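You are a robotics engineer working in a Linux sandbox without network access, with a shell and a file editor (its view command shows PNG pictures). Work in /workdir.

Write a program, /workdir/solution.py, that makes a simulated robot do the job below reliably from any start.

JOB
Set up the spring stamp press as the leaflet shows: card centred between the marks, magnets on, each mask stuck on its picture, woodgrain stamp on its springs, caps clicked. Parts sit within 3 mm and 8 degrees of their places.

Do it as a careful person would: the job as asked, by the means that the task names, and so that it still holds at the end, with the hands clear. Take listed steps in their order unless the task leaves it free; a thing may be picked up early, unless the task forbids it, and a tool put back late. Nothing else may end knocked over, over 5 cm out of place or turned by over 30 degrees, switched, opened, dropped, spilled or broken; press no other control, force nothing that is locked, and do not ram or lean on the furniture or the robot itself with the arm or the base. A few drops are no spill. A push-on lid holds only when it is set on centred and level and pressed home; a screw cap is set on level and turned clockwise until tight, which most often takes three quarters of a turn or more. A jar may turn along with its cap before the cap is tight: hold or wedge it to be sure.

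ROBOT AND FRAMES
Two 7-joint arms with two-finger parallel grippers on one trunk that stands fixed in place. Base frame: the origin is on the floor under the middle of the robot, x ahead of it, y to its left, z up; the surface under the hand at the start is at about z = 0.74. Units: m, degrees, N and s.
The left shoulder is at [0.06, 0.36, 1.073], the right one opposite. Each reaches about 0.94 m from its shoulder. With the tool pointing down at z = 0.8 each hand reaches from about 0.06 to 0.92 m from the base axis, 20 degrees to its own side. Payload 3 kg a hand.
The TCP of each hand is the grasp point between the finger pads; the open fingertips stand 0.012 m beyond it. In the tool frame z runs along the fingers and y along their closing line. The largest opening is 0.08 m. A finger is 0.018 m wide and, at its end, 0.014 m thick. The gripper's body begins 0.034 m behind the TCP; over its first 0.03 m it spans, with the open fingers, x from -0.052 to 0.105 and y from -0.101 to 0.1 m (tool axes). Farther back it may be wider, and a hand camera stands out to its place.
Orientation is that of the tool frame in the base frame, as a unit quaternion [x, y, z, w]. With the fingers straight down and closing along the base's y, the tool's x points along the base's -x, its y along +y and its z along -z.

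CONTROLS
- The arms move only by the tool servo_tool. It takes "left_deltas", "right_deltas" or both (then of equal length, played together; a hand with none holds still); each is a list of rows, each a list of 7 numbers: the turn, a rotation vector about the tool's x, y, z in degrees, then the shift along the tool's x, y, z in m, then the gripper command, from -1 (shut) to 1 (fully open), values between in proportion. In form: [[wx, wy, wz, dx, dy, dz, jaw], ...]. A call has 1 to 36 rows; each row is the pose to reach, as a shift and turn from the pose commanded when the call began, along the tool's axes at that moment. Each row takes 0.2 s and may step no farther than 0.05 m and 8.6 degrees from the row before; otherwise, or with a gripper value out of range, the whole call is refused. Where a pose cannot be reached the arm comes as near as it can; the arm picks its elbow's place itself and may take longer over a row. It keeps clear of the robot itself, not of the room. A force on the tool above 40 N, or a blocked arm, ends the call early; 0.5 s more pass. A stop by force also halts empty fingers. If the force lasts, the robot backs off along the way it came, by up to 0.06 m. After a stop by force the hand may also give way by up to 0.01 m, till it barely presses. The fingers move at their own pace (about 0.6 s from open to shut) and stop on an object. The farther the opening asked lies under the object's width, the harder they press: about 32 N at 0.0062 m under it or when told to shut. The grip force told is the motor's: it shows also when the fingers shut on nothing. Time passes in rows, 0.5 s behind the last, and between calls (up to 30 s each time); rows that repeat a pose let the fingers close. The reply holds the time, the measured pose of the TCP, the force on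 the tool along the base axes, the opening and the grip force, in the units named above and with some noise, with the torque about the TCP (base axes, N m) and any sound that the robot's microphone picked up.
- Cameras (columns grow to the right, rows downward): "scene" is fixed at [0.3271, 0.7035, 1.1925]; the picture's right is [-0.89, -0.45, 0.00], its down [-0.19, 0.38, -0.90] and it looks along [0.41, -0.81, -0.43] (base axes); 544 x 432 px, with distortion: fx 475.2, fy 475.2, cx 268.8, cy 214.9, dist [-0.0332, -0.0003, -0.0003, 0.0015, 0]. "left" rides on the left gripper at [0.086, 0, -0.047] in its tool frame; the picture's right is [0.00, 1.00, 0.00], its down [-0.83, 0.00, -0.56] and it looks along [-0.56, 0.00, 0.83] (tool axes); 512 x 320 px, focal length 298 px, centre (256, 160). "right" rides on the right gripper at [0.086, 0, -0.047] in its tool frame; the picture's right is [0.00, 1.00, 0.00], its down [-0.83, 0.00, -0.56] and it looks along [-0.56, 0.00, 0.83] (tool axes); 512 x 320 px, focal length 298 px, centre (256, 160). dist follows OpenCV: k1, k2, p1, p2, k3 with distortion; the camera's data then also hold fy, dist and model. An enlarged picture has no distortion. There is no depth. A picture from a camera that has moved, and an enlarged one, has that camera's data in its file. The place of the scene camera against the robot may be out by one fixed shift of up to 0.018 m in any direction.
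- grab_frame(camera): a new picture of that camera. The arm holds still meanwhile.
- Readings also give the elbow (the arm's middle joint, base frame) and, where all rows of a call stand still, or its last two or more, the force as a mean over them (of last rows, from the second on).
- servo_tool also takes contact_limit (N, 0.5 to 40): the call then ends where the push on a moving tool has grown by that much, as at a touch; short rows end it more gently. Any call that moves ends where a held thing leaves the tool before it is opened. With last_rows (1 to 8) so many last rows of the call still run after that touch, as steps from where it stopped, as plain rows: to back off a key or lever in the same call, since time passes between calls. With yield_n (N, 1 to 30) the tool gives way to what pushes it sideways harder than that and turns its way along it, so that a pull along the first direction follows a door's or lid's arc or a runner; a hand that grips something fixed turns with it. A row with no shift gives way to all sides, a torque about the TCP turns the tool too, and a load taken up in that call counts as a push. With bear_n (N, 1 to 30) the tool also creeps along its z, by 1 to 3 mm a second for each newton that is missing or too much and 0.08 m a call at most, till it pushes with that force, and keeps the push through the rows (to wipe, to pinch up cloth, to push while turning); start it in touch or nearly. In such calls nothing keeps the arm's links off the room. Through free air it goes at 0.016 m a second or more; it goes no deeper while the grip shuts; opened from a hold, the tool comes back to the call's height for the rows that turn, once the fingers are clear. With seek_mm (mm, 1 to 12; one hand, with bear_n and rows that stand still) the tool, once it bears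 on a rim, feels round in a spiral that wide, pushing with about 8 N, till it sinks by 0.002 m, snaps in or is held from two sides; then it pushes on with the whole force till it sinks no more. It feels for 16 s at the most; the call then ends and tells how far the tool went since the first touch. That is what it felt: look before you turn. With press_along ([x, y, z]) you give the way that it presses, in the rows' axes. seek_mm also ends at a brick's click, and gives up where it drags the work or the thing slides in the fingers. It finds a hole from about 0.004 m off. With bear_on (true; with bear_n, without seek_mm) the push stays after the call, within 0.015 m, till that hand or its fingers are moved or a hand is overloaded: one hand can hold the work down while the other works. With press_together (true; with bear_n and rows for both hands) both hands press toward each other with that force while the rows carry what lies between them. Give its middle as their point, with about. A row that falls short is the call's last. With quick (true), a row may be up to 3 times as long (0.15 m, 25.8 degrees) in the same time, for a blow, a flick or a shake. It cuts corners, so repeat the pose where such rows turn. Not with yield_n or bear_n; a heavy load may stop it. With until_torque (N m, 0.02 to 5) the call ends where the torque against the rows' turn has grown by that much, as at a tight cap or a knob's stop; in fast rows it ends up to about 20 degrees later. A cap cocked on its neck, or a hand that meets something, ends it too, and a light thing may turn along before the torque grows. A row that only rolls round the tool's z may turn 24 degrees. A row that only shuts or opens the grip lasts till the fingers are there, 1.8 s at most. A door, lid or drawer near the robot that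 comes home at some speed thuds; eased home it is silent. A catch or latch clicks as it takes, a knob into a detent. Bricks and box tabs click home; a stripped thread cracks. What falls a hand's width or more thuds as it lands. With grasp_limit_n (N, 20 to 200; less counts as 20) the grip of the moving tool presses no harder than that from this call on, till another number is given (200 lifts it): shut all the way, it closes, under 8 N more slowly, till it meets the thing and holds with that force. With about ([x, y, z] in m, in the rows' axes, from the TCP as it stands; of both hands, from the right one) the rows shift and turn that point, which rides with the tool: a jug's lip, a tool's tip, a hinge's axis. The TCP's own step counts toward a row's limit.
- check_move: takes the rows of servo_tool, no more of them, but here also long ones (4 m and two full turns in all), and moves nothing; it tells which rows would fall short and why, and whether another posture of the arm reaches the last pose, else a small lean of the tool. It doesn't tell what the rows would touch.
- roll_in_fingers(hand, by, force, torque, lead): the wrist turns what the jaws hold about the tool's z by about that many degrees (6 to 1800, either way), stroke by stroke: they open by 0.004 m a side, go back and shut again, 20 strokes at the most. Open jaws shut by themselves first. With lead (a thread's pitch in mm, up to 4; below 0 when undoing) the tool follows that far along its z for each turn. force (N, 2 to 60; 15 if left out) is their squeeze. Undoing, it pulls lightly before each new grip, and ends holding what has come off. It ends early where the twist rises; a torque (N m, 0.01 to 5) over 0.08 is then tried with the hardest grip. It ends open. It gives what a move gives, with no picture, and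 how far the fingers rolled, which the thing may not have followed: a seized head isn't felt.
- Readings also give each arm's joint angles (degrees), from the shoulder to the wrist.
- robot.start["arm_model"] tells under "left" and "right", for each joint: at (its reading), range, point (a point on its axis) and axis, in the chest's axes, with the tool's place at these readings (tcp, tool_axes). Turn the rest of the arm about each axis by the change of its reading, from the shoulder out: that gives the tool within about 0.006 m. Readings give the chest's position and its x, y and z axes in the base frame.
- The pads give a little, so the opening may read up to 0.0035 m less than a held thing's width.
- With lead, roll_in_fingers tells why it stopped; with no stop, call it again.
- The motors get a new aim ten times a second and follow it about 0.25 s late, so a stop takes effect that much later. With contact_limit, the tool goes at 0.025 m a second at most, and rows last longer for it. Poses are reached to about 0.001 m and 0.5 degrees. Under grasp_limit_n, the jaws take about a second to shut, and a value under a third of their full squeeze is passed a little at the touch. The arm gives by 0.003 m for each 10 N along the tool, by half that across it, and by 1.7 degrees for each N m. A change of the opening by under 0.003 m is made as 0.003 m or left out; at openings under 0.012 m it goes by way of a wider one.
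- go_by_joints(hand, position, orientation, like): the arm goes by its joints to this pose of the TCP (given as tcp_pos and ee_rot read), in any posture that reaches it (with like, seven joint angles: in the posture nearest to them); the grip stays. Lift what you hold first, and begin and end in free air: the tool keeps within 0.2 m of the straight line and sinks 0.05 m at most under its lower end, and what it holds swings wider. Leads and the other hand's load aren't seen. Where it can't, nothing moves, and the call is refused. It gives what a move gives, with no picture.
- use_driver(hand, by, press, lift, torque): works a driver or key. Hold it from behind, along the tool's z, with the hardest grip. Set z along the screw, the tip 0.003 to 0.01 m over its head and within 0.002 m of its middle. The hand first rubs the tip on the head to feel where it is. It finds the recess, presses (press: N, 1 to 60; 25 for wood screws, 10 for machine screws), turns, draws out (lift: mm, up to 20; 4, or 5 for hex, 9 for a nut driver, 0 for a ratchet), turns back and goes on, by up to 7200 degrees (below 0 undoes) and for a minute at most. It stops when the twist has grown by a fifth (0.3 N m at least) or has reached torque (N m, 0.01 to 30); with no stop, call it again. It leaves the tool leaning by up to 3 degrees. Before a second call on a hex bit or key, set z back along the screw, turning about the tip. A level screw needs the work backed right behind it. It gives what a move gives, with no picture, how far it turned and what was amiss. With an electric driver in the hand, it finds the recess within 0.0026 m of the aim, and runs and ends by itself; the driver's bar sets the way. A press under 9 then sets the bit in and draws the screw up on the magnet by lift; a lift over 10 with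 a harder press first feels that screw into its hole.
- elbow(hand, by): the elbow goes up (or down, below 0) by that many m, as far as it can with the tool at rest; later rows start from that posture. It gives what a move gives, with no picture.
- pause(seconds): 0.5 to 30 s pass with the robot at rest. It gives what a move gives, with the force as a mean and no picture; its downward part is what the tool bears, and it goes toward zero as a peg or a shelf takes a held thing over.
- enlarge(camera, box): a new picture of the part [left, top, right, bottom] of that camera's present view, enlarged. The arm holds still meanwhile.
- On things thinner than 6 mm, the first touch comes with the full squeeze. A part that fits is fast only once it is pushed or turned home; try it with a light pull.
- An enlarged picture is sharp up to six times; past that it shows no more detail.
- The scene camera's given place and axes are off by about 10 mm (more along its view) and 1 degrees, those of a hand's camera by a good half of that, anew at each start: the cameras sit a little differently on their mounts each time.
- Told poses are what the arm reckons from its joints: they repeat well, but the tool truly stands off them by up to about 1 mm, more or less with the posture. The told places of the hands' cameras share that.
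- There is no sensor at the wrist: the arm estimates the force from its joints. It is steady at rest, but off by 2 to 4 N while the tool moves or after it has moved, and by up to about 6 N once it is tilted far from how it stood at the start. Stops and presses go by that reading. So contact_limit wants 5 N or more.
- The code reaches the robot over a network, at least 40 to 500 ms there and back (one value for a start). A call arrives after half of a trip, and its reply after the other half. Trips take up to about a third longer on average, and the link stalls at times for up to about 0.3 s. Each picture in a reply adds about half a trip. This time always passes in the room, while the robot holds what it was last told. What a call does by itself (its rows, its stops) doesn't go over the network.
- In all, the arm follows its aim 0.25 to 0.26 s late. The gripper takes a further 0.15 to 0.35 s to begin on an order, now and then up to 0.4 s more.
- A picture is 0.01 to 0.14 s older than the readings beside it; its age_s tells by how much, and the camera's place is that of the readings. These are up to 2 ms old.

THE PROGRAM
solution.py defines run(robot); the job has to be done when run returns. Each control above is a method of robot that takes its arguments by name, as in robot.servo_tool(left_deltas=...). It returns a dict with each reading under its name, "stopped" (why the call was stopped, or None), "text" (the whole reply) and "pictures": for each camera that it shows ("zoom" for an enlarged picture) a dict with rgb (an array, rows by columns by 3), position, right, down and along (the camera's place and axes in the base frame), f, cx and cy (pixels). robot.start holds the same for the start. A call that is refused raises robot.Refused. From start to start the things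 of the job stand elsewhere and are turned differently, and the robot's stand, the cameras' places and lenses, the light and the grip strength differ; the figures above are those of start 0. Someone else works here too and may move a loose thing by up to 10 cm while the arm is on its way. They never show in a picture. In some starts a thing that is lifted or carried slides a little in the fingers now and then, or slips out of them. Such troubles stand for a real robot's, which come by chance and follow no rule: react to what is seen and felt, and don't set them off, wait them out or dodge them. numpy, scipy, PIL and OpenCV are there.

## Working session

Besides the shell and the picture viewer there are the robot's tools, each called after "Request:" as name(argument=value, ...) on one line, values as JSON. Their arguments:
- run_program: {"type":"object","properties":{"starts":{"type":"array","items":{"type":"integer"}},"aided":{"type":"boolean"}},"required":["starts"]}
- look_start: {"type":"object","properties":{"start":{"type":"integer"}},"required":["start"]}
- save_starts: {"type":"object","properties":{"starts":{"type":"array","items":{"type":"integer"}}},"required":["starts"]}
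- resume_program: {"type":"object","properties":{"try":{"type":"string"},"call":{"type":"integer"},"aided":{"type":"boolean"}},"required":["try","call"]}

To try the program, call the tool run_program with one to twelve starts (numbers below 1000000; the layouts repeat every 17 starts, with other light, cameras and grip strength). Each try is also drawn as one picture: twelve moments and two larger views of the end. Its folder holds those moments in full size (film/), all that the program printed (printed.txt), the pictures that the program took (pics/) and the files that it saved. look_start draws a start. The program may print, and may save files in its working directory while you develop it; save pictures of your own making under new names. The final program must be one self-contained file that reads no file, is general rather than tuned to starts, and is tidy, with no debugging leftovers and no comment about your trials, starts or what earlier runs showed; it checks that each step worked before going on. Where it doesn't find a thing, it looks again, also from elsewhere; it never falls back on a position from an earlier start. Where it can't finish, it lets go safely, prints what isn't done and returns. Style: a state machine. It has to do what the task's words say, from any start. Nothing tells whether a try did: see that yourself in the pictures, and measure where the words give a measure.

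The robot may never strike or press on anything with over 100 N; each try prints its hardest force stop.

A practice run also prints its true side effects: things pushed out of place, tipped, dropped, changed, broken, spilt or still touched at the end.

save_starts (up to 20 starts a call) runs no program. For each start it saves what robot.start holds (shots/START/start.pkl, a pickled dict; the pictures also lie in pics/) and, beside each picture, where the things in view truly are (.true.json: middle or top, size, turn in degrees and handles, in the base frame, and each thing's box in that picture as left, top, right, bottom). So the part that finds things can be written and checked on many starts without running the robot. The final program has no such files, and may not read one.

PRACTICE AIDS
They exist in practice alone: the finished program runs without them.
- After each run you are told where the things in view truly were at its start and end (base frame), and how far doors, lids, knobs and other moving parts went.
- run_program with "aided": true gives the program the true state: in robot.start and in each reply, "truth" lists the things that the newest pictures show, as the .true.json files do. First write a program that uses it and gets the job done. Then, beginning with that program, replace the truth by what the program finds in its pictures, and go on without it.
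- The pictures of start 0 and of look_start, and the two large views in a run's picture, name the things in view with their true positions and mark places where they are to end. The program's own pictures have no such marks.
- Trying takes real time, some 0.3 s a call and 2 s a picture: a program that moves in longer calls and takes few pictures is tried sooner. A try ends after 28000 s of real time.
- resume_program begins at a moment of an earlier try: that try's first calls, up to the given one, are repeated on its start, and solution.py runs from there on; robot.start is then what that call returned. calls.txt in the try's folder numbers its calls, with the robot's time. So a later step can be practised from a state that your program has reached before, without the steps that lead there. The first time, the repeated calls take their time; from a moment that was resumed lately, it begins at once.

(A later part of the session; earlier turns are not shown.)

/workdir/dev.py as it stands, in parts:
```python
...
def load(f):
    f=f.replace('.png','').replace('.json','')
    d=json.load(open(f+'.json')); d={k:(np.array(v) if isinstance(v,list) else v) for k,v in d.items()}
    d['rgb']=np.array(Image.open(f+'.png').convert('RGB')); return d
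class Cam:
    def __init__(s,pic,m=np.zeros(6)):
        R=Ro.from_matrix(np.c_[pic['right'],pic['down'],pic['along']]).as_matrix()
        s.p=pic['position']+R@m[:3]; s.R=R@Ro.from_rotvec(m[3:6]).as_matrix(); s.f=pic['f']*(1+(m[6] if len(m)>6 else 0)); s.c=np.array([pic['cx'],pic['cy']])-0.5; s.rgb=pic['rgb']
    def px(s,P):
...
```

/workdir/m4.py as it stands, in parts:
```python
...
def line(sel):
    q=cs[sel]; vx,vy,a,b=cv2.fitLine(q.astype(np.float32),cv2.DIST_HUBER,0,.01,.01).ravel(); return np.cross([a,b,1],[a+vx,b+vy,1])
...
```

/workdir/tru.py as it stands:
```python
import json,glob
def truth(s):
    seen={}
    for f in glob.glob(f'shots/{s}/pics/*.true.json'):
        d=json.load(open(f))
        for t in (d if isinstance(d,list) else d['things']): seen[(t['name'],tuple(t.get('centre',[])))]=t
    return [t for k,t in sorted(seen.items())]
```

View /workdir/v/a.png

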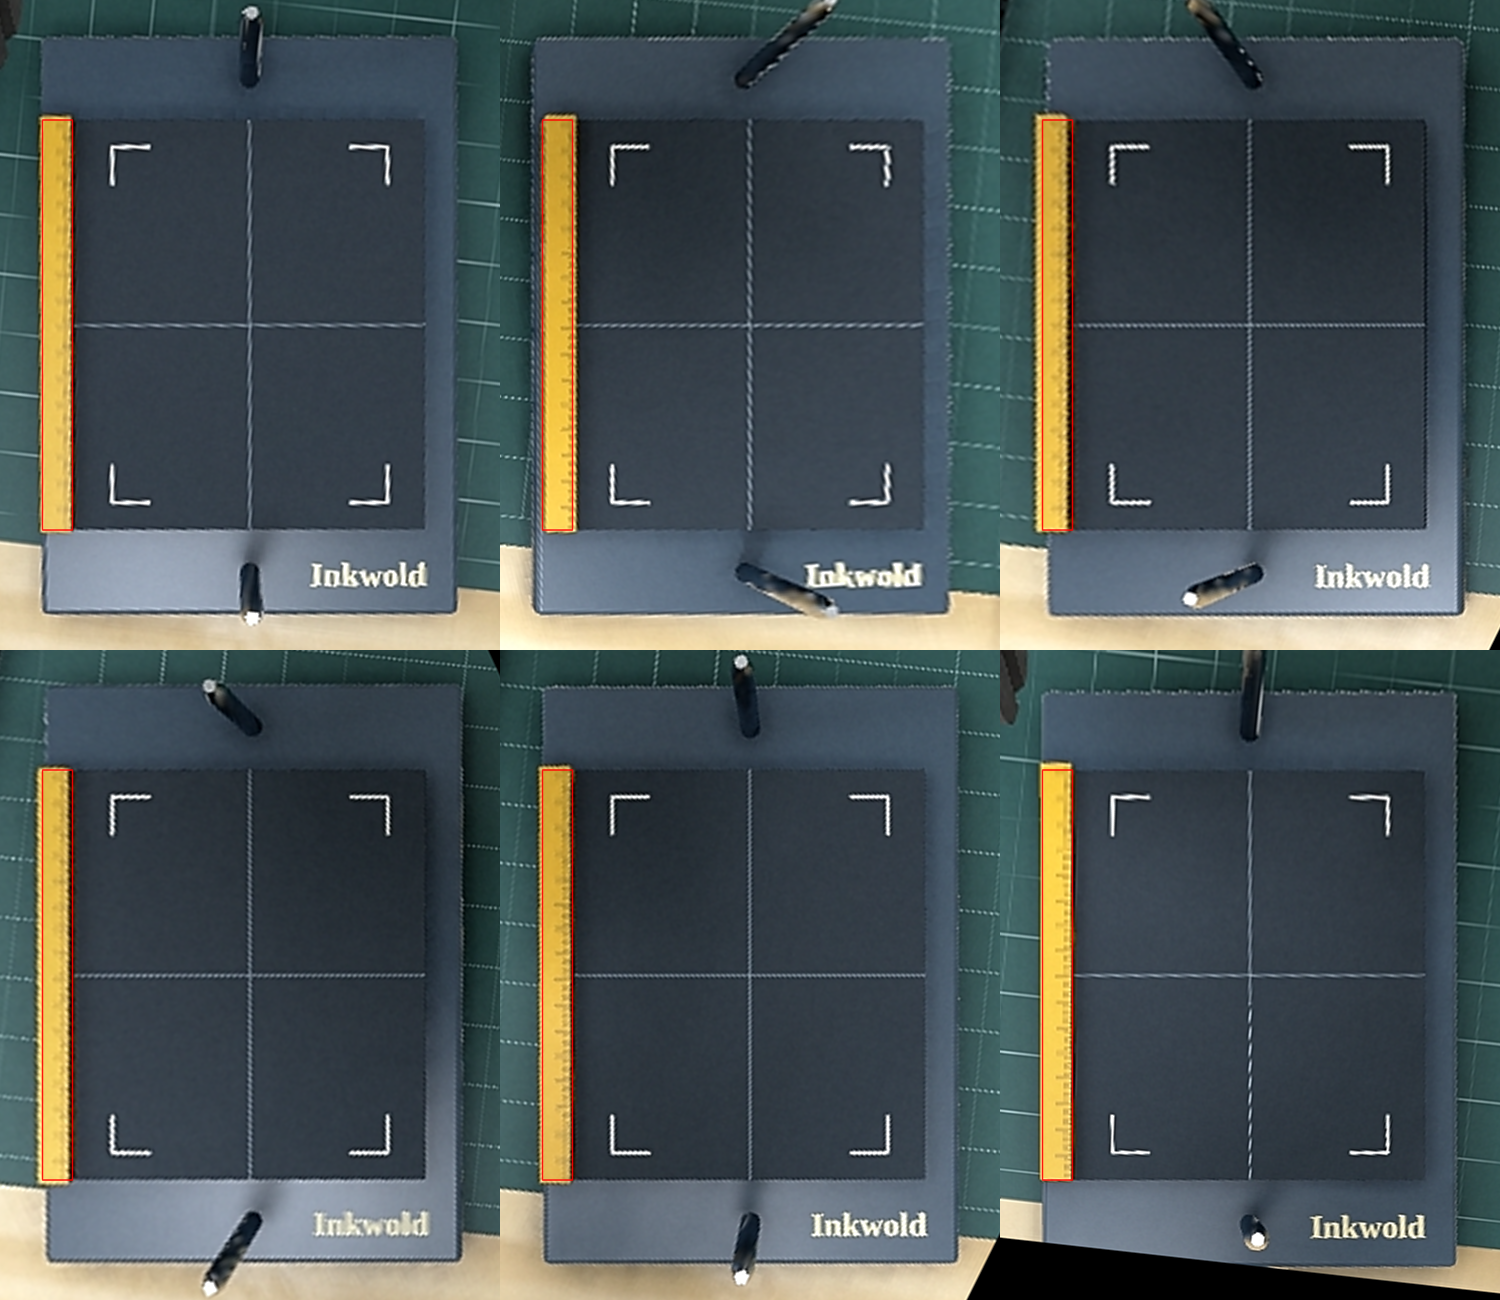

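```bash
cd /workdir
mkdir -p src x; cat > build <<'E'
#!/bin/sh
cd /workdir; python3 - "$@" <<'P'
import glob,sys
t='\n\n'.join(open(f).read().rstrip('\n')+'\n' for f in sorted(glob.glob('src/*.py')))
open('sol.py','w').write(t)
for f in sys.argv[1:]: t+='\n\n'+open(f).read()
open('solution.py','w').write(t); compile(t,'solution.py','exec')
P
E
chmod +x build
cat > src/10_head.py <<'E'
"""Sets up the spring stamp press as its leaflet shows.

Lengths are in metres and angles in degrees; the shapes of things are written in millimetres.
The frame of the press lies in the middle of its platen, x to the right, y to the far post.
"""
import itertools

import cv2
import numpy as np
from numpy.linalg import norm
from scipy import ndimage
from scipy.optimize import least_squares
from scipy.spatial.transform import Rotation

MM = 0.001
UP = np.array([0.0, 0.0, 1.0])


class Trouble(Exception):
    """A step did not work."""
E
cat > src/20_geometry.py <<'E'
# ---------------------------------------------------------------- geometry

def turn(x=0.0, y=0.0, z=0.0):
    return Rotation.from_rotvec([x, y, z], degrees=True).as_matrix()


def turn_of(matrix):
    return Rotation.from_matrix(matrix).as_rotvec(degrees=True)


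def wrap(angle):
    return (angle + 180.0) % 360.0 - 180.0


def heading(vector):
    return np.degrees(np.arctan2(vector[1], vector[0]))


def mm(*values):
    return np.array(values, float) * MM


class Pose:
    """A frame. Calling it carries points from that frame into its parent frame."""

    def __init__(self, p=(0.0, 0.0, 0.0), axes=None):
        self.p = np.array(p, float)
        self.axes = np.eye(3) if axes is None else axes

    def __call__(self, points):
        return np.asarray(points) @ self.axes.T + self.p

    def __mul__(self, other):
        return Pose(self(other.p), self.axes @ other.axes)

    def local(self, points):
        return (np.asarray(points) - self.p) @ self.axes

    def inverse(self):
        return Pose(-self.p @ self.axes, self.axes.T)

    def shifted(self, shift):
        return Pose(self.p + shift, self.axes)

    def nudged(self, step):
        """Shifted along (mm) and turned about (degrees) its own axes."""
        return self * Pose(np.asarray(step[:3]) * MM, turn(*step[3:]))

    @property
    def yaw(self):
        return heading(self.axes[:, 0])

    @property
    def tilt(self):
        return np.degrees(np.arccos(np.clip(self.axes[2, 2], -1, 1)))


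def level(p, yaw=0.0):
    return Pose(p, turn(z=yaw))


def box(xs, ys, zs):
    return mm(*itertools.product(xs, ys, zs))


def ring(radius, z, centre=(0.0, 0.0), count=24):
    angle = np.linspace(0, 2 * np.pi, count + 1)
    return np.c_[centre[0] + radius * np.cos(angle), centre[1] + radius * np.sin(angle),
                 np.full(count + 1, z)] * MM


def lathe(*profile):
    """The corners of a round solid, from the (radius, height) pairs of its profile."""
    return np.concatenate([ring(radius, z)[:-1] for radius, z in profile])


def pieces(chain, length):
    """Cuts a chain of points into short straight pieces, each a pair of points."""
    cut = [np.linspace(a, b, max(1, round(norm(b - a) / length)) + 1)
           for a, b in zip(chain[:-1], chain[1:])]
    return np.concatenate([np.stack([points[:-1], points[1:]], 1) for points in cut])
E
cat > src/30_seeing.py <<'E'
# ---------------------------------------------------------------- pictures

def ramp(value, low, high):
    return np.clip((value - low) / (high - low), 0, 1)


def thin_bright(image):
    return cv2.morphologyEx(image, cv2.MORPH_TOPHAT, np.ones((7, 7), np.uint8))


FEATURES = {
    "white": lambda r, g, b: np.minimum(np.minimum(r, g), b),
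    "lines": lambda r, g, b: ramp(thin_bright(np.minimum(r, b)), 0.02, 0.2),
    "gold": lambda r, g, b: np.minimum(r, 1.3 * g) - b,
    "yellow": lambda r, g, b: ramp((np.minimum(r, 1.3 * g) - b) / (r + 0.1), 0.4, 0.55),
}


def sample(image, pixels):
    grid = pixels.reshape(len(pixels), -1, 2).astype(np.float32)
    values = cv2.remap(image, grid[..., 0], grid[..., 1], cv2.INTER_LINEAR)
    return values.reshape(pixels.shape[:-1] + image.shape[2:])


class View:
    """A picture of a hand camera, with the camera's place corrected by its mount."""

    def __init__(self, picture, mount):
        axes = np.c_[picture["right"], picture["down"], picture["along"]]
        self.told = Pose(picture["position"], Rotation.from_matrix(axes).as_matrix())
        self.pose = self.told * mount
        self.f = picture["f"]
        self.centre = np.array([picture["cx"], picture["cy"]]) - 0.5
        self.rgb = np.asarray(picture["rgb"], np.float32) / 255
        self.size = np.array(self.rgb.shape[1::-1])
        self.features = {"colour": self.rgb}

    def feature(self, name):
        if name not in self.features:
            self.features[name] = FEATURES[name](*cv2.split(self.rgb))
        return self.features[name]

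    def pixels(self, points):
        seen = self.pose.local(points)
        return seen[..., :2] / np.maximum(seen[..., 2:], MM) * self.f + self.centre

    def inside(self, pixels, margin=0):
        return ((pixels >= margin) & (pixels <= self.size - 1 - margin)).all(-1)

    def rays(self, pixels):
        flat = (np.asarray(pixels, float) - self.centre) / self.f
        return np.concatenate([flat, np.ones_like(flat[..., :1])], -1) @ self.pose.axes.T

    def at_height(self, pixels, z):
        rays = self.rays(pixels)
        return self.pose.p + rays * (z - self.pose.p[2]) / rays[..., 2:]

    def scale(self, point):
        """Pixels to the metre at that point."""
        return self.f / max(self.pose.local(point)[2], 10 * MM)

    def plan(self, feature, frame, grid):
        """A feature as it would look from above, on a grid of points of that frame."""
        return sample(self.feature(feature), self.pixels(frame(grid)))


def square(half, step):
    """A grid of points round the origin: x grows with the column and y with the row."""
    ticks = np.arange(-round(half / step), round(half / step) + 1) * step
    x, y = np.meshgrid(ticks, ticks)
    return np.dstack([x, y, np.zeros_like(x)])


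def drawn(chains, half, step, filled=True):
    """Outlines drawn on the grid that square() gives."""
    middle = round(half / step)
    canvas = np.zeros((2 * middle + 1,) * 2, np.uint8)
    for chain in chains:
        corners = [np.round((chain[:, :2] / step + middle) * 16).astype(np.int32)]
        if filled:
            cv2.fillPoly(canvas, corners, 255, cv2.LINE_8, 4)
        else:
            cv2.polylines(canvas, corners, False, 255, 1, cv2.LINE_AA, 4)
    return canvas.astype(np.float32) / 255


def contrast(shape, around):
    """A filter that answers with a shape's mean value less that of the band around it."""
    band = ndimage.maximum_filter(shape, 2 * around + 1) * (1 - shape)
    return shape / shape.sum() - band / band.sum()


def scan(view, frame, half, step, filters, yaws):
    """The level pose near a frame in which filters (feature: kernel) answer most."""
    grid = square(half, step)
    plans = {name: view.plan(name, frame, grid) for name in filters}
    best = (-np.inf, frame)
    for yaw in yaws:
        score = 0
        for name, kernel in filters.items():
            spin = cv2.getRotationMatrix2D((len(kernel) // 2,) * 2, -float(yaw), 1)
            score += cv2.filter2D(plans[name], -1, cv2.warpAffine(kernel, spin, kernel.shape),
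                                  borderType=cv2.BORDER_CONSTANT)
        peak = np.unravel_index(score.argmax(), score.shape)
        if score[peak] > best[0]:
            best = (score[peak], frame * level(grid[peak], yaw))
    return best


def silhouette(view, pose, solid, length):
    """The outline of a convex solid in a view, as pieces in the solid's own frame."""
    hull = cv2.convexHull(view.pixels(pose(solid)).astype(np.float32), returnPoints=False).ravel()
    return pieces(solid[np.r_[hull, hull[0]]], length)


class Trace:
    """Where a view shows pieces of a thing's outline, sought to both sides of their places.

    An "edge" has more of the feature inside than outside, a "line" is a thin stripe of it
    and a "change" is a step of either sign.
    """

    def __init__(self, view, pose, reach, outline, feature, kind="edge", least=0.06):
        outline = outline[view.inside(view.pixels(pose(outline)), 3).all(1)]
        self.view, self.sought = view, len(outline)
        self.points, self.normals, self.found = np.zeros((0, 3)), np.zeros((0, 2)), np.zeros((0, 2))
        self.scale = view.scale(pose(outline.mean((0, 1))) if len(outline) else pose.p)
        if not len(outline):
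            return
        ends = view.pixels(pose(outline))
        along = ends[:, 1] - ends[:, 0]
        normals = along[:, ::-1] * (1, -1) / (norm(along, axis=1, keepdims=True) + 1e-9)
        width = 2 * max(0.9, self.scale * (0.4 if kind == "line" else 0.15) * MM)
        span, pad = int(2 * max(reach * self.scale, 2)), int(3 * width)
        offsets = np.arange(-span - pad, span + pad + 1) / 2
        feet = ends[:, :1] + along[:, None] * np.linspace(0.1, 0.9, 5)[:, None]
        grid = feet[:, :, None] + normals[:, None, None] * offsets[:, None]
        profile = sample(view.feature(feature), np.clip(grid, 0, view.size - 1)).mean(1)
        order = 2 if kind == "line" else 1
        answer = -ndimage.gaussian_filter1d(profile, width, 1, order) * 2.5 * width ** order
        if kind == "change":
            answer = norm(answer.reshape(len(ends), len(offsets), -1), axis=2)
        answer, offsets = answer[:, pad:-pad], offsets[pad:-pad]
        k = (answer * (1 - 0.5 * (2 * offsets / span) ** 2))[:, 1:-1].argmax(1) + 1
        rows = np.arange(len(k))
        for _ in range(3):
            k = np.clip(k + np.sign(answer[rows, k + 1] - answer[rows, k - 1]).astype(int)
                        * (np.maximum(answer[rows, k + 1], answer[rows, k - 1]) > answer[rows, k]),
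                        1, len(offsets) - 2)
        before, peak, after = (answer[rows, k + side] for side in (-1, 0, 1))
        keep = (peak > least) & (peak >= np.maximum(before, after))
        shift = offsets[k] + (after - before) / (4 * (2 * peak - before - after) + 1e-9)
        self.points, self.normals = outline.mean(1)[keep], normals[keep]
        self.found = (ends.mean(1) + normals * shift[:, None])[keep]

    def misses(self, pose):
        """How far (mm) the outline in that pose lies from what was found."""
        apart = self.view.pixels(pose(self.points)) - self.found
        return (apart * self.normals).sum(1) / self.scale / MM


def misses(traces, pose):
    return np.concatenate([trace.misses(pose) for trace in traces])


def fit(views, model, pose, free, reaches):
    """Refines a pose by a model's edges; also tells what share of them bear the result out.

    `free` names what may change: x, y, z for shifts and X, Y, Z for turns, in the thing's axes.
    """
    chosen = np.eye(6)[["xyzXYZ".index(name) for name in free]]
    for reach in reaches:
        traces = [Trace(view, pose, reach * MM, *part)
                  for view in views for part in model(view, pose)]
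        if len(misses(traces, pose)) < 2 * len(free):
            return pose, 0.0
        step = least_squares(lambda v: np.r_[misses(traces, pose.nudged(v @ chosen)), 0.02 * v],
                             np.zeros(len(free)), loss="cauchy", f_scale=max(0.3, reach / 4),
                             xtol=1e-3, max_nfev=25).x
        pose = pose.nudged(step @ chosen)
    near = sum((abs(t.misses(pose)) < max(0.5, 0.7 / t.scale / MM)).sum() for t in traces)
    return pose, near / sum(trace.sought for trace in traces)
E
cat > src/40_things.py <<'E'
# ---------------------------------------------------------------- the things of the kit

RULER = box((-83, -71), (-82, 82), (-4, 2))
CORNER_MARKS = [mm((55 * x, 57 * y, 0), (55 * x, 71 * y, 0), (41 * x, 71 * y, 0))
                for x in (-1, 1) for y in (-1, 1)]
CROSS_LINES = [mm((0, -80, 0), (0, 80, 0)), mm((-68, 0, 0), (68, 0, 0))]


def bare_press_model(view, pose):
    marks = np.concatenate([pieces(mark, 3.5 * MM) for mark in CORNER_MARKS])
    marks = marks[norm(abs(marks.mean(1)) - mm(55, 71, 0), axis=1) > 3 * MM]
    cross = np.concatenate([pieces(line, 14 * MM) for line in CROSS_LINES])
    return [(marks, "white", "line", 0.04), (cross, "white", "line", 0.015),
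            (silhouette(view, pose, RULER, 12 * MM), "gold")]


def find_bare_press(view, near, half, yaws):
    step, size = 2 * MM, 120 * MM
    filters = {"yellow": contrast(drawn([RULER[[0, 2, 6, 4]]], size, step), 3),
               "lines": contrast(drawn(CORNER_MARKS + CROSS_LINES, size, step, False), 4)}
    _, pose = scan(view, near, half, step, filters, yaws)
    pose, _ = fit([view], bare_press_model, pose, "xyzZ", (8, 5))
    pose, share = fit([view], bare_press_model, pose, "xyzXYZ", (3, 2))
    return pose if share > 0.7 else None
E
./build; cat > d0.py <<'E'
from sol import *
import sol,pickle,time,json,glob
from PIL import Image
from dev import load
from tru import truth
np.set_printoptions(precision=4,suppress=True,linewidth=200)
def show(view,model=None,pose=None,k=2,reach=2):
    im=cv2.resize((view.rgb*255).astype(np.uint8),None,fx=k,fy=k,interpolation=cv2.INTER_CUBIC)
    for m,p in ([(model,pose)] if callable(model) else model or []):
        if p is None: continue
        for part in m(view,p):
            t=Trace(view,p,reach*MM,*part)
            for e in view.pixels(p(part[0])):
                e=np.clip((e+.5)*k-.5,-5000,5000); cv2.line(im,tuple(np.round(e[0]*16).astype(int)),tuple(np.round(e[1]*16).astype(int)),(255,0,255),1,cv2.LINE_AA,4)
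            for q in t.found: cv2.circle(im,tuple(np.round(((q+.5)*k-.5)*16).astype(int)),16,(0,255,0),-1,cv2.LINE_AA,4)
    return im
def montage(ims,cols,out='v/a.png'):
    ims=[(np.dstack([i]*3) if i.ndim==2 else i) for i in ims]; ims=[(np.clip(i,0,1)*255).astype(np.uint8) if i.dtype!=np.uint8 else i for i in ims]
    h=max(i.shape[0] for i in ims); w=max(i.shape[1] for i in ims); M=np.zeros((h*((len(ims)+cols-1)//cols),w*cols,3),np.uint8)
    for n,i in enumerate(ims): M[h*(n//cols):h*(n//cols)+i.shape[0],w*(n%cols):w*(n%cols)+i.shape[1]]=i
    Image.fromarray(M).save(out)
def fmt(p): return 'None' if p is None else '(%.1f %.1f %.1f | %.1f t%.1f)'%(*(p.p*1e3),p.yaw,p.tilt)
E
cat > t1.py <<'E'
from d0 import *
ims=[]
for s in range(17):
    T=[t for t in truth(s) if 'stamp press' in t['name']][0]
    for h in ('left','right'):
        v=View(load(f'shots/{s}/pics/000_{h}'),Pose()); t=time.time()
        p=find_bare_press(v,level((.68,0,.756)),.35,range(0,360,4))
        vis=v.inside(v.pixels(level(T['centre'][:2]+[.756],T['yaw'])(np.r_[np.concatenate(CORNER_MARKS),RULER]))).mean()
        print(s,h,T['centre'],T['yaw'],fmt(p),'vis %.2f'%vis,'%.1fs'%(time.time()-t))
        if p is not None and len(ims)<6: ims.append(show(v,bare_press_model,p,1))
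montage(ims,3)
E
python3 t1.py
```

```text
0 left [0.661, 0.039, 0.773] -93.0 (669.2 45.4 749.1 | -92.5 t1.6) vis 0.90 1.7s
0 right [0.661, 0.039, 0.773] -93.0 None vis 0.60 1.7s
1 left [0.607, -0.008, 0.773] -89.0 (597.4 -7.5 754.3 | -88.8 t1.3) vis 1.00 1.7s
1 right [0.607, -0.008, 0.773] -89.0 None vis 0.15 1.7s
2 left [0.705, -0.005, 0.773] -92.0 (717.4 -9.3 755.2 | -90.9 t2.3) vis 1.00 1.7s
2 right [0.705, -0.005, 0.773] -92.0 None vis 0.15 1.8s
3 left [0.66, 0.022, 0.773] -96.0 (661.7 9.6 755.0 | -95.2 t1.3) vis 1.00 1.7s
3 right [0.66, 0.022, 0.773] -96.0 None vis 0.35 1.6s
4 left [0.611, -0.074, 0.773] -86.0 (612.6 -68.5 756.4 | -85.6 t1.6) vis 0.40 1.4s
4 right [0.611, -0.074, 0.773] -86.0 (606.5 -70.3 751.6 | -85.3 t1.1) vis 1.00 1.5s
5 left [0.666, 0.047, 0.773] -88.0 (666.9 45.7 746.3 | -88.6 t0.2) vis 1.00 1.5s
5 right [0.666, 0.047, 0.773] -88.0 (668.9 42.5 755.5 | -88.0 t0.3) vis 1.00 1.7s
6 left [0.566, -0.064, 0.773] -84.0 (568.2 -67.2 747.0 | -83.4 t1.2) vis 0.50 1.7s
6 right [0.566, -0.064, 0.773] -84.0 (559.6 -58.4 763.6 | -84.0 t1.3) vis 1.00 1.6s
7 left [0.662, 0.02, 0.773] -93.0 (658.8 19.8 760.0 | -92.8 t2.0) vis 0.75 1.7s
7 right [0.662, 0.02, 0.773] -93.0 (661.9 17.7 769.4 | -92.9 t0.8) vis 0.80 1.8s
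8 left [0.753, 0.024, 0.773] -91.0 (751.3 22.8 759.5 | -89.7 t1.0) vis 0.85 1.7s
8 right [0.753, 0.024, 0.773] -91.0 (752.5 19.2 756.7 | -91.0 t0.7) vis 0.65 1.7s
9 left [0.716, -0.116, 0.773] -89.0 None vis 0.00 1.8s
9 right [0.716, -0.116, 0.773] -89.0 (728.8 -115.2 752.8 | -89.3 t0.9) vis 1.00 1.5s
10 left [0.665, 0.039, 0.773] -89.0 (670.0 38.7 749.2 | -88.7 t1.4) vis 1.00 1.7s
10 right [0.665, 0.039, 0.773] -89.0 None vis 0.60 1.7s
11 left [0.685, -0.055, 0.773] -89.0 (689.6 -50.8 760.7 | -88.2 t1.3) vis 1.00 1.7s
11 right [0.685, -0.055, 0.773] -89.0 (688.8 -56.0 760.5 | -88.7 t0.8) vis 1.00 1.6s
12 left [0.661, 0.013, 0.773] -90.0 (659.9 8.4 746.1 | -89.9 t1.5) vis 0.85 1.8s
12 right [0.661, 0.013, 0.773] -90.0 (656.8 12.0 754.3 | -90.5 t0.5) vis 1.00 1.6s
13 left [0.757, 0.022, 0.773] -83.0 None vis 1.00 1.6s
13 right [0.757, 0.022, 0.773] -83.0 (761.0 22.3 749.1 | -83.1 t0.2) vis 0.60 1.7s
14 left [0.636, -0.022, 0.773] -88.0 (634.4 -29.2 765.0 | -88.2 t0.9) vis 1.00 1.7s
14 right [0.636, -0.022, 0.773] -88.0 (633.4 -17.0 751.6 | -88.1 t1.1) vis 1.00 1.6s
15 left [0.661, 0.035, 0.773] -85.0 (674.2 38.3 747.8 | -84.9 t1.3) vis 1.00 1.8s
15 right [0.661, 0.035, 0.773] -85.0 None vis 0.40 1.9s
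16 left [0.661, 0.043, 0.773] -92.0 (667.6 35.4 749.3 | -92.1 t1.1) vis 1.00 1.8s
16 right [0.661, 0.043, 0.773] -92.0 None vis 0.20 1.8s
```

```bash
cd /workdir; python3 - <<'E'
import pickle,numpy as np
st=pickle.load(open('shots/0/start.pkl','rb'))
print([k for k in st]); 
for h in ('left','right'):
    m=st['arm_model'][h]; print(h,type(m)); print(m)
E
sed -n 1,12p runs/008_start6/calls.txt | cut -c1-300; tail -3 runs/008_start6/calls.txt | cut -c1-400; cat runs/008_start6/pics/120_left.json
```

```text
['stopped', 'text', 'clock', 'left_tcp_pos', 'left_ee_rot', 'left_ft_force', 'left_wrist_torque', 'left_opening', 'left_grip_force', 'left_joint angles', 'left_elbow', 'right_tcp_pos', 'right_ee_rot', 'right_ft_force', 'right_wrist_torque', 'right_opening', 'right_grip_force', 'right_joint angles', 'right_elbow', 'chest position', 'chest axes', 'pictures', 'arm_model']
left <class 'dict'>
{'at': [8.63, 10.36, 4.18, 114.5, -0.91, 55.2, 13.37], 'range': [[-164.0, 164.0], [-99.0, 99.0], [-164.0, 164.0], [6.0, 174.0], [-164.0, 164.0], [-33.0, 179.0], [-209.0, 119.0]], 'point': [[0.06, 0.36, 0.0], [0.06, 0.36, 0.0], [0.1162, 0.3515, 0.3109], [0.1953, 0.3334, 0.2961], [0.5483, 0.2516, 0.1445], [0.5483, 0.2516, 0.1445], [0.6339, 0.2314, 0.0374]], 'axis': [[0.0, 0.0, -1.0], [0.15, 0.9887, 0.0], [-0.1777, 0.027, -0.9837], [0.2205, 0.9753, -0.0131], [-0.799, 0.1883, 0.5711], [0.2293, 0.9733, -0.0001], [0.0004, 0.0, 1.0]], 'slides': [False, False, False, False, False, False, False], 'tcp': [0.6338, 0.2314, -0.0626], 'tool_axes': [[-1.0, -0.0019, 0.0004], [-0.0019, 1.0, 0.0], [-0.0004, 0.0, -1.0]]}
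right <class 'dict'>
{'at': [8.08, -3.56, 4.93, 128.98, 0.48, 54.56, 12.86], 'range': [[-164.0, 164.0], [-99.0, 99.0], [-164.0, 164.0], [6.0, 174.0], [-164.0, 164.0], [-33.0, 179.0], [-209.0, 119.0]], 'point': [[0.06, -0.36, 0.0], [0.06, -0.36, 0.0], [0.0406, -0.3628, 0.3154], [0.1208, -0.3442, 0.3205], [0.4724, -0.2638, 0.1651], [0.4724, -0.2638, 0.1651], [0.5582, -0.2443, 0.0581]], 'axis': [[0.0, 0.0, 1.0], [-0.1406, 0.9901, 0.0], [-0.0615, -0.0087, 0.9981], [-0.225, 0.9743, -0.0053], [0.7946, 0.1803, -0.5797], [-0.2203, 0.9754, 0.0015], [-0.0001, 0.0015, -1.0]], 'slides': [False, False, False, False, False, False, False], 'tcp': [0.5582, -0.2442, -0.0419], 'tool_axes': [[-1.0, 0.0023, 0.0001], [0.0023, 1.0, 0.0015], [-0.0001, 0.0015, -1.0]]}
1 3.5 s servo_tool
2 4.6 s pause
3 4.8 s grab_frame
4 8.6 s servo_tool
5 9.5 s servo_tool
6 11.0 s servo_tool
7 12.4 s servo_tool
8 13.3 s servo_tool
9 15.0 s servo_tool
10 15.9 s servo_tool
11 16.0 s enlarge
12 21.8 s servo_tool
149 196.0 s grab_frame
150 198.9 s servo_tool
151 199.8 s servo_tool
{"position": [0.6237, 0.1365, 0.8108], "right": [-0.0421, 0.9992, -0.0002], "down": [0.8271, 0.035, 0.561], "along": [0.5605, 0.0234, -0.8279], "f": 297.6, "cx": 256.0, "cy": 160.0, "age_s": 0.116}
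```

```bash
cd /workdir; cat > src/60_arm.py <<'E'
# ---------------------------------------------------------------- the arms

DOWN = turn(y=180)
OPEN = 80 * MM
FINGERTIP = 12.5 * MM
LONGEST_STRETCH = 0.711     # from shoulder to wrist, a little short of a straight arm
SPIN = (-103.0, 193.0)      # the wrist's roll, toward the robot's middle, short of its stops


def hand_axes(yaw, tilt=0.0, roll=0.0):
    """Tool axes; at yaw 0 the camera is on the robot's side, and tilt lowers the camera."""
    return turn(z=yaw) @ turn(y=-tilt) @ turn(x=roll) @ DOWN


class Arm:
    """One arm with its gripper and camera."""

    def __init__(self, robot, side):
        self.robot, self.side = robot, side
        start = robot.start
        self.reading = start
        self.jaw = OPEN
        self.inward = -1 if side == "left" else 1
        self.shoulder = (np.array(start["chest position"])
                         + np.array(start["arm_model"][side]["point"][0]) @ start["chest axes"])
        self.home = Pose(self.shoulder + (0.36, -0.06 * self.inward, -0.04), hand_axes(0))
        self.mount = Pose()
        self.told_camera = self.pose.inverse() * View(start["pictures"][side], Pose()).told

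    @property
    def pose(self):
        return Pose(self.read("tcp_pos"), Rotation.from_quat(self.read("ee_rot")).as_matrix())

    @property
    def camera(self):
        """The camera's pose in the tool frame."""
        return self.told_camera * self.mount

    def read(self, name):
        return self.reading[f"{self.side}_{name}"]

    # -- what it can reach

    def azimuth(self, point):
        return heading(point - self.shoulder)

    def stretch(self, pose):
        flange, along = pose((0, 0, -0.207)), pose.axes[:, 2]
        back = self.shoulder - flange
        across = back - (back @ along) * along
        return norm(back - 0.088 * across / norm(across))

    def split(self, pose):
        """A pose's lean (a rotation vector) and its yaw, counted as the wrist would take it."""
        upright = pose.axes @ DOWN.T
        axis = np.cross(UP, upright[:, 2])
        lean = axis * Pose(axes=upright).tilt / max(norm(axis), 1e-9)
        middle = self.azimuth(pose.p) + self.inward * np.mean(SPIN)
        return lean, middle + wrap(heading((turn(*-lean) @ upright)[:, 0]) - middle)

    def spin(self, pose):
        return self.inward * (self.split(pose)[1] - self.azimuth(pose.p))

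    def strain(self, pose):
        """How hard the arm finds a pose: 0 is easy, infinite is beyond it."""
        stretch, spin = self.stretch(pose), self.spin(pose)
        if stretch > LONGEST_STRETCH or not SPIN[0] <= spin <= SPIN[1]:
            return np.inf
        return 2 * ramp(stretch, 0.685, LONGEST_STRETCH) ** 2 + (spin / 180) ** 2

    def between(self, start, end, step=40 * MM, angle=8.0):
        """Poses on a straight way to `end` that turn the wrist the way round that it can go."""
        (lean0, yaw0), (lean1, yaw1) = self.split(start), self.split(end)
        turning = norm(lean1 - lean0) + abs(yaw1 - yaw0)
        count = int(np.ceil(max(norm(end.p - start.p) / step, turning / angle, 1)))
        return [Pose(start.p + (end.p - start.p) * s,
                     turn(*lean0 + (lean1 - lean0) * s) @ hand_axes(yaw0 + (yaw1 - yaw0) * s))
                for s in np.linspace(0, 1, count + 1)[1:]]

    # -- moving

    def play(self, poses, jaws=None, **options):
        """Goes through poses, one to a row, and tells why it stopped, or None."""
        base = self.pose
        rows = list(zip(poses, jaws or [self.jaw] * len(poses)))
        while rows:
            deltas = []
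            while rows and len(deltas) < 36:
                change = base.inverse() * rows[0][0]
                if deltas and norm(turn_of(change.axes)) > 160:
                    break
                last, self.jaw = rows.pop(0)
                deltas.append([*map(float, turn_of(change.axes)), *map(float, change.p),
                               float(np.clip(2 * self.jaw / OPEN - 1, -1, 1))])
            self.reading = self.robot.servo_tool(**{f"{self.side}_deltas": deltas}, **options)
            if self.reading["stopped"]:
                return self.reading["stopped"]
            base = last
        return None

    def go(self, *goals, step=40 * MM, exact=False):
        """Moves through free air by way of the goals."""
        poses = [self.pose]
        for goal in goals:
            poses += self.between(poses[-1], goal, step)
        stopped = self.play(poses[1:] + poses[-1:])
        if not stopped and exact and norm(self.pose.p - goals[-1].p) > 0.4 * MM:
            stopped = self.play(self.between(self.pose, goals[-1], step))
        if stopped:
            raise Trouble(f"the {self.side} arm was stopped: {stopped}")
        if norm(self.pose.p - goals[-1].p) > 4 * MM:
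            raise Trouble(f"the {self.side} arm fell short")

    def set_jaw(self, opening, **options):
        self.play([self.pose], [opening], **options)
        return self.read("opening")

    # -- looking

    def aimed(self, target, distance, axes):
        """The tool pose, with these axes, in which the camera looks at a target."""
        return Pose(target - axes @ self.camera((0, 0, distance)), axes)

    def snap(self):
        return View(self.robot.grab_frame(camera=self.side)["pictures"][self.side], self.mount)

    def zoom(self, point, width):
        """An enlarged picture whose height takes in `width` round a point."""
        start = self.robot.start["pictures"][self.side]
        view = View(start, self.mount)
        view.pose = self.pose * self.camera
        share = np.clip(width * view.scale(point) / view.size[1], 1 / 6, 1)
        half = view.size * share / 2
        middle = np.clip(view.pixels(point), half, view.size - half)
        frame = [*map(float, middle - half), *map(float, middle + half)]
        return View(self.robot.enlarge(camera=self.side, box=frame)["pictures"]["zoom"], self.mount)
E
cat > src/50_calibration.py <<'E'
# ---------------------------------------------------------------- calibration and survey

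def calibrated(sightings):
    """A camera's mount and the press's pose, from (view, pose found in it) pairs."""
    traces = [Trace(view, pose, 2 * MM, *part)
              for view, pose in sightings for part in bare_press_model(view, pose)]
    first = level(sightings[0][1].p, sightings[0][1].yaw)

    def unpack(v):
        return Pose().nudged(v[:6]), first.nudged([*v[6:9], 0, 0, v[9]])

    def residuals(v):
        mount, press = unpack(v)
        for view, _ in sightings:
            view.pose = view.told * mount
        return np.r_[misses(traces, press), v[:3] / 15, v[3:6] / 0.6]

    rough = least_squares(residuals, np.zeros(10), loss="soft_l1").x
    result = least_squares(residuals, rough, loss="cauchy", f_scale=0.5)
    return *unpack(result.x), np.median(abs(result.fun))
E
cat > x/collect.py <<'E'
import pickle
np.set_printoptions(precision=4,suppress=True,linewidth=200)
def fmt(p): return 'None' if p is None else '(%.1f %.1f %.1f | %.1f t%.1f)'%(*(p.p*1e3),p.yaw,p.tilt)
class Rec:
    def __init__(s,robot): s.r=robot; s.start=robot.start; s.Refused=robot.Refused; s.log=[]; s.tag=''; s.truth={}; s.note(robot.start)
    def note(s,r):
        for name in {t['name'] for t in r.get('truth') or []}:
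            new=[t for t in r['truth'] if t['name']==name]
            if len(new)>=len(s.truth.get(name,[])): s.truth[name]=new
    def __getattr__(s,n):
        def f(**k):
            r=getattr(s.r,n)(**k); s.note(r)
            for p in (r.get('pictures') or {}).values(): s.log.append(dict(tag=s.tag,side=k.get('camera'),pic=p,truth=r.get('truth')))
            return r
        return f
def run(robot):
    robot=Rec(robot); arms=[Arm(robot,s) for s in ('left','right')]; out={}
    press=None
    for a in arms:
        a.jaw=0; a.go(a.home)
    T=lambda n:[t for k,v in robot.truth.items() if n in k for t in v]
    def look(a,target,dist,options):
        for yaw,tilt,roll in options:
            p=a.aimed(target,dist,hand_axes(a.azimuth(target)+yaw*a.inward,tilt,roll))
            if a.strain(p)<np.inf: a.go(p); return True
        print('cannot look',target,options[0])
    for a in arms:
        robot.tag='find'
        target=np.array([.68,0,.756]) if press is None else press.p
        look(a,target,.38,[(0,0,0),(0,10,0)]); v=a.snap(); p=find_bare_press(v,level(target),.3,range(0,360,4)); print(a.side,'first',fmt(p))
        S=[(v,p)]; press=level(p.p,p.yaw); robot.tag='cal'
        for yaw,tilt,roll in ((-70,0,0),(0,0,-25),(0,-20,0),(0,15,0),(0,0,25),(80,0,0)):
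            if not look(a,press.p,.25,[(yaw,tilt+k*np.cos(np.radians(yaw)),roll-a.inward*k*np.sin(np.radians(yaw))*-1) for k in (0,5,10,15,20)]): continue
            v=a.snap(); p=find_bare_press(v,press,.15,(-2,0,2)); print('  ',fmt(p),a.read('joint angles'),round(a.spin(a.pose)))
            if p: S.append((v,p))
        a.mount,press,err=calibrated(S); print(a.side,'mount',a.mount.p*1e3,turn_of(a.mount.axes),fmt(press),err)
        out[a.side]=dict(mount=(a.mount.p,a.mount.axes),press=(press.p,press.axes),cam=(a.camera.p,a.camera.axes))
        robot.tag='survey'
        R=hand_axes(0,12); cam=np.array([press.p[0]-.2,press.p[1]-.17*a.inward,press.p[2]+.32])
        for d in ((0,0,0),(0,-.06*a.inward,0),(-.045,0,0)):
            a.go(Pose(cam+d-R@a.camera.p,R)); a.snap()
        if a.side=='left':
            robot.tag='card'; c=np.array(T('card panel')[0]['centre']); look(a,c,.24,[(0,-10,0),(0,0,0)]); a.snap()
            robot.tag='masks'; M=T('blue '); c=np.mean([t['centre'] for t in M],0); c[2]=.748; look(a,c,.2,[(0,-10,0),(0,0,0),(0,10,0)]); a.snap()
            for t in M: robot.tag='mask:'+t['name']; a.zoom(np.array(t['centre']),.07)
        else:
            robot.tag='parts'; M=T('coil')+T('magnet')+T('post cap'); c=np.mean([t['centre'] for t in M],0); c[2]=.748
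            look(a,c,.27,[(0,-10,0),(0,0,0),(0,10,0)]); a.snap()
            for n in ('coil','magnet','post cap'):
                t=T(n)[0]; robot.tag='close:'+n; c=np.array(t['centre'])
                look(a,c,.16,[(0,0,0),(0,10,0),(0,20,0)]); a.zoom(c,.07)
                look(a,c,.16,[(45,0,0),(45,10,0),(45,20,0)]); a.zoom(c,.07)
            robot.tag='bar'; t=T('stamp bar')[0]; c=np.array(t['centre']); print(t)
            look(a,c,.27,[(0,-10,0),(0,0,0),(0,10,0)]); a.snap(); a.zoom(c,.08)
            look(a,c,.22,[(70,0,0),(70,10,0),(50,20,0)]); a.snap(); a.zoom(c,.08)
        a.go(a.home)
    out['log']=robot.log; out['truth']=robot.truth
    pickle.dump(out,open('data.pkl','wb'))
E
./build x/collect.py
```

```text
(no output)
```

Request:
run_program(starts=[8,4], aided=true)

```text
start 8: the program ran to its end; ended at 86 s after 73 calls; force stops 0; side effects: none; picture: runs/009_start8/film.png
truly, at the start (base frame, m): spring stamp press middle [0.753, 0.024, 0.773], turned -91.0 degrees; stamped card panel middle [0.668, 0.23, 0.764], turned -98.0 degrees; blue maple mask middle [0.827, 0.202, 0.756], turned -116.0 degrees; blue birch mask middle [0.842, 0.313, 0.755], turned -99.0 degrees; blue beech mask middle [0.83, 0.25, 0.756], turned -86.0 degrees; blue large acorn mask middle [0.781, 0.284, 0.756], turned -111.0 degrees; blue small acorn mask middle [0.773, 0.224, 0.756], turned -86.0 degrees; woodgrain stamp bar middle [0.738, -0.132, 0.776], turned -83.0 degrees; coil spring middle [0.808, -0.251, 0.764], turned -65.0 degrees; red knob magnet middle [0.708, -0.297, 0.758], turned -65.0 degrees; coil spring middle [0.841, -0.311, 0.764], turned 79.0 degrees; red knob magnet middle [0.73, -0.346, 0.758], turned -65.0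 degrees; yellow post cap middle [0.758, -0.274, 0.757], turned -65.0 degrees; yellow post cap middle [0.78, -0.323, 0.757], turned -65.0 degrees; acorn cut-out middle [0.705, 0.392, 0.769], turned -90.0 degrees; green beech leaf cut-out middle [0.775, 0.392, 0.787], turned -90.0 degrees
truly, at the end (base frame, m): spring stamp press middle [0.753, 0.024, 0.773], turned -91.0 degrees; stamped card panel middle [0.668, 0.23, 0.764], turned -98.0 degrees; blue maple mask middle [0.827, 0.202, 0.756], turned -116.0 degrees; blue birch mask middle [0.842, 0.313, 0.755], turned -99.0 degrees; blue beech mask middle [0.83, 0.25, 0.756], turned -86.0 degrees; blue large acorn mask middle [0.781, 0.284, 0.756], turned -111.0 degrees; blue small acorn mask middle [0.773, 0.224, 0.756], turned -86.0 degrees; woodgrain stamp bar middle [0.738, -0.132, 0.776], turned -83.0 degrees; coil spring middle [0.808, -0.251, 0.764], turned -65.0 degrees; red knob magnet middle [0.708, -0.297, 0.758], turned -65.0 degrees; coil spring middle [0.841, -0.311, 0.764], turned 79.0 degrees; red knob magnet middle [0.73, -0.346, 0.758], turned -65.0 degrees; yellow post cap middle [0.758, -0.274, 0.757], turned -65.0 degrees; yellow post cap middle [0.78, -0.323, 0.757], turned -65.0 degrees; acorn cut-out middle [0.635, 0.468, 0.769], turned -90.0 degrees; toadstool cut-out middle [0.705, 0.468, 0.771], turned -90.0 degrees
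left first (747.7 29.3 760.7 | -89.9 t0.1)
   (748.5 19.9 761.7 | -89.9 t0.8) [28.5, 44.9, 1.7, 73.7, -1.3, 61.6, 74.7] -74
   (748.4 28.5 759.7 | -89.8 t0.6) [-2.9, 44.8, 23.7, 81.8, 9.1, 61.0, -15.5] 5
   (748.5 27.4 762.3 | -89.9 t0.1) [18.1, 52.1, 13.1, 59.2, -10.1, 79.9, 4.0] 0
   (746.4 27.6 758.6 | -90.0 t0.2) [12.6, 27.9, 13.2, 112.0, -12.8, 26.0, 8.6] 0
   (746.0 25.2 761.5 | -89.9 t0.4) [35.1, 42.4, 2.2, 81.0, -29.1, 64.9, 25.7] -6
   (755.5 30.2 760.9 | -89.9 t1.0) [6.3, 49.3, 23.1, 69.7, -19.5, 64.6, -75.2] 84
left mount [1.4107 2.0434 7.5937] [-0.1657 -0.3855  0.3593] (753.2 24.4 756.3 | -90.4 t0.0) 0.27605483739765013
right first (754.1 20.1 759.2 | -90.8 t0.6)
   (750.2 22.8 757.0 | -91.0 t0.5) [32.6, 52.1, -0.3, 61.2, 0.3, 66.6, 73.6] -74
   (752.3 22.8 759.4 | -90.8 t0.6) [39.5, 48.8, -0.1, 69.9, -26.2, 68.7, 21.9] -5
   (753.5 21.4 758.2 | -90.9 t0.8) [22.9, 50.3, 9.4, 63.2, -7.8, 71.8, 3.1] 0
   (752.3 20.9 758.0 | -90.9 t0.6) [19.5, 32.0, 9.6, 104.8, -9.3, 29.0, 5.8] 0
   (754.0 21.3 756.3 | -91.0 t0.7) [3.5, 50.4, 21.7, 71.4, 8.7, 65.0, -14.2] 5
   (756.4 24.5 758.1 | -91.2 t1.6) [13.0, 57.7, 22.3, 54.5, -19.9, 70.9, -76.7] 84
right mount [0.6954 1.347  3.2487] [ 0.4343  0.5601 -0.5034] (752.9 24.7 755.3 | -90.2 t0.0) 0.2734253543709809
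{'name': 'woodgrain stamp bar', 'centre': [0.738, -0.132, 0.776], 'size': [0.052, 0.228, 0.038], 'yaw': -83.0, 'tilt': 0, 'foot_top_z': [0.757, 0.795]}

start 4: the program ran to its end; ended at 90 s after 73 calls; force stops 0; side effects: none; picture: runs/009_start4/film.png
truly, at the start (base frame, m): spring stamp press middle [0.611, -0.074, 0.773], turned -86.0 degrees; stamped card panel middle [0.442, 0.114, 0.764], turned -97.0 degrees; blue maple mask middle [0.722, 0.108, 0.756], turned -116.0 degrees; blue birch mask middle [0.736, 0.203, 0.756], turned -71.0 degrees; blue beech mask middle [0.725, 0.156, 0.756], turned -86.0 degrees; blue large acorn mask middle [0.667, 0.196, 0.755], turned 80.0 degrees; blue small acorn mask middle [0.671, 0.111, 0.755], turned 97.0 degrees; woodgrain stamp bar middle [0.548, -0.239, 0.776], turned -89.0 degrees; coil spring middle [0.738, -0.338, 0.764], turned -67.0 degrees; red knob magnet middle [0.636, -0.38, 0.758], turned -67.0 degrees; coil spring middle [0.759, -0.388, 0.764], turned -67.0 degrees; red knob magnet middle [0.657, -0.43, 0.758], turned -67.0 degrees; yellow post cap middle [0.687, -0.359, 0.757], turned -67.0 degrees; yellow post cap middle [0.708, -0.409, 0.757], turned -67.0 degrees; green beech leaf cut-out middle [0.675, 0.292, 0.787], turned -90.0 degrees; black mask tile middle [0.705, 0.154, 0.743], turned -96.0 degrees
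truly, at the end (base frame, m): spring stamp press middle [0.611, -0.074, 0.773], turned -86.0 degrees; stamped card panel middle [0.442, 0.114, 0.764], turned -97.0 degrees; blue maple mask middle [0.722, 0.108, 0.756], turned -116.0 degrees; blue birch mask middle [0.736, 0.203, 0.756], turned -71.0 degrees; blue beech mask middle [0.725, 0.156, 0.756], turned -86.0 degrees; blue large acorn mask middle [0.667, 0.196, 0.755], turned 80.0 degrees; blue small acorn mask middle [0.671, 0.111, 0.755], turned 97.0 degrees; woodgrain stamp bar middle [0.548, -0.239, 0.776], turned -89.0 degrees; coil spring middle [0.738, -0.338, 0.764], turned -67.0 degrees; red knob magnet middle [0.636, -0.38, 0.758], turned -67.0 degrees; coil spring middle [0.759, -0.388, 0.764], turned -67.0 degrees; red knob magnet middle [0.657, -0.43, 0.758], turned -67.0 degrees; yellow post cap middle [0.687, -0.359, 0.757], turned -67.0 degrees; yellow post cap middle [0.708, -0.409, 0.757], turned -67.0 degrees; acorn cut-out middle [0.535, 0.368, 0.769], turned -90.0 degrees; toadstool cut-out middle [0.605, 0.368, 0.771], turned -90.0 degrees
left first (615.4 -71.1 754.2 | -85.8 t0.8)
   (609.9 -68.2 755.6 | -86.0 t0.4) [37.6, 33.6, 5.3, 94.2, -3.4, 52.3, 76.3] -74
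   (615.7 -71.9 752.4 | -86.0 t0.5) [2.8, 35.7, 27.1, 99.5, 11.5, 53.8, -19.1] 6
   (615.8 -70.2 754.8 | -86.0 t0.2) [29.7, 55.0, 15.4, 54.4, -11.8, 92.0, 4.7] 0
   (616.9 -71.7 755.0 | -86.1 t0.2) [20.3, 20.8, 16.6, 125.2, -14.4, 20.8, 10.5] 0
   (616.0 -71.1 758.0 | -85.9 t0.5) [43.5, 32.7, 6.8, 98.4, -33.3, 59.2, 31.4] -6
   (615.6 -79.3 754.5 | -86.2 t1.0) [11.6, 38.7, 26.7, 90.4, -19.9, 55.6, -73.3] 85
left mount [-6.7127 -1.8472 -2.4615] [-0.2418  0.2024 -0.0106] (611.2 -74.2 756.7 | -85.9 t0.0) 0.2781194297943206
right first (605.6 -71.6 751.1 | -85.5 t1.1)
   (612.0 -70.8 749.0 | -85.6 t0.7) [24.8, 21.0, 8.3, 115.6, -4.5, 43.9, 78.1] -75
   (607.6 -74.1 749.6 | -85.8 t0.5) [31.0, 20.7, 10.0, 118.3, -36.2, 53.0, 37.9] -7
   (605.4 -72.6 751.7 | -85.8 t1.2) [16.0, 34.2, 14.5, 90.5, -7.5, 76.4, 4.5] 0
   (607.2 -71.5 750.3 | -85.4 t0.8) [12.3, 9.9, 14.2, 142.8, -9.6, 12.7, 7.4] 0
   None [-8.9, 22.1, 25.4, 119.6, 20.5, 47.7, -27.6] 7
   (607.4 -77.5 750.6 | -85.8 t0.8) [-3.2, 24.5, 27.3, 113.3, -15.1, 45.7, -75.5] 85
right mount [-1.6571  3.858  -2.4214] [-0.0906 -0.4819 -0.2744] (610.3 -74.4 754.9 | -85.7 t0.0) 0.258116738375178
{'name': 'woodgrain stamp bar', 'centre': [0.548, -0.239, 0.776], 'size': [0.052, 0.228, 0.038], 'yaw': -89.0, 'tilt': 0, 'foot_top_z': [0.757, 0.795]}
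```

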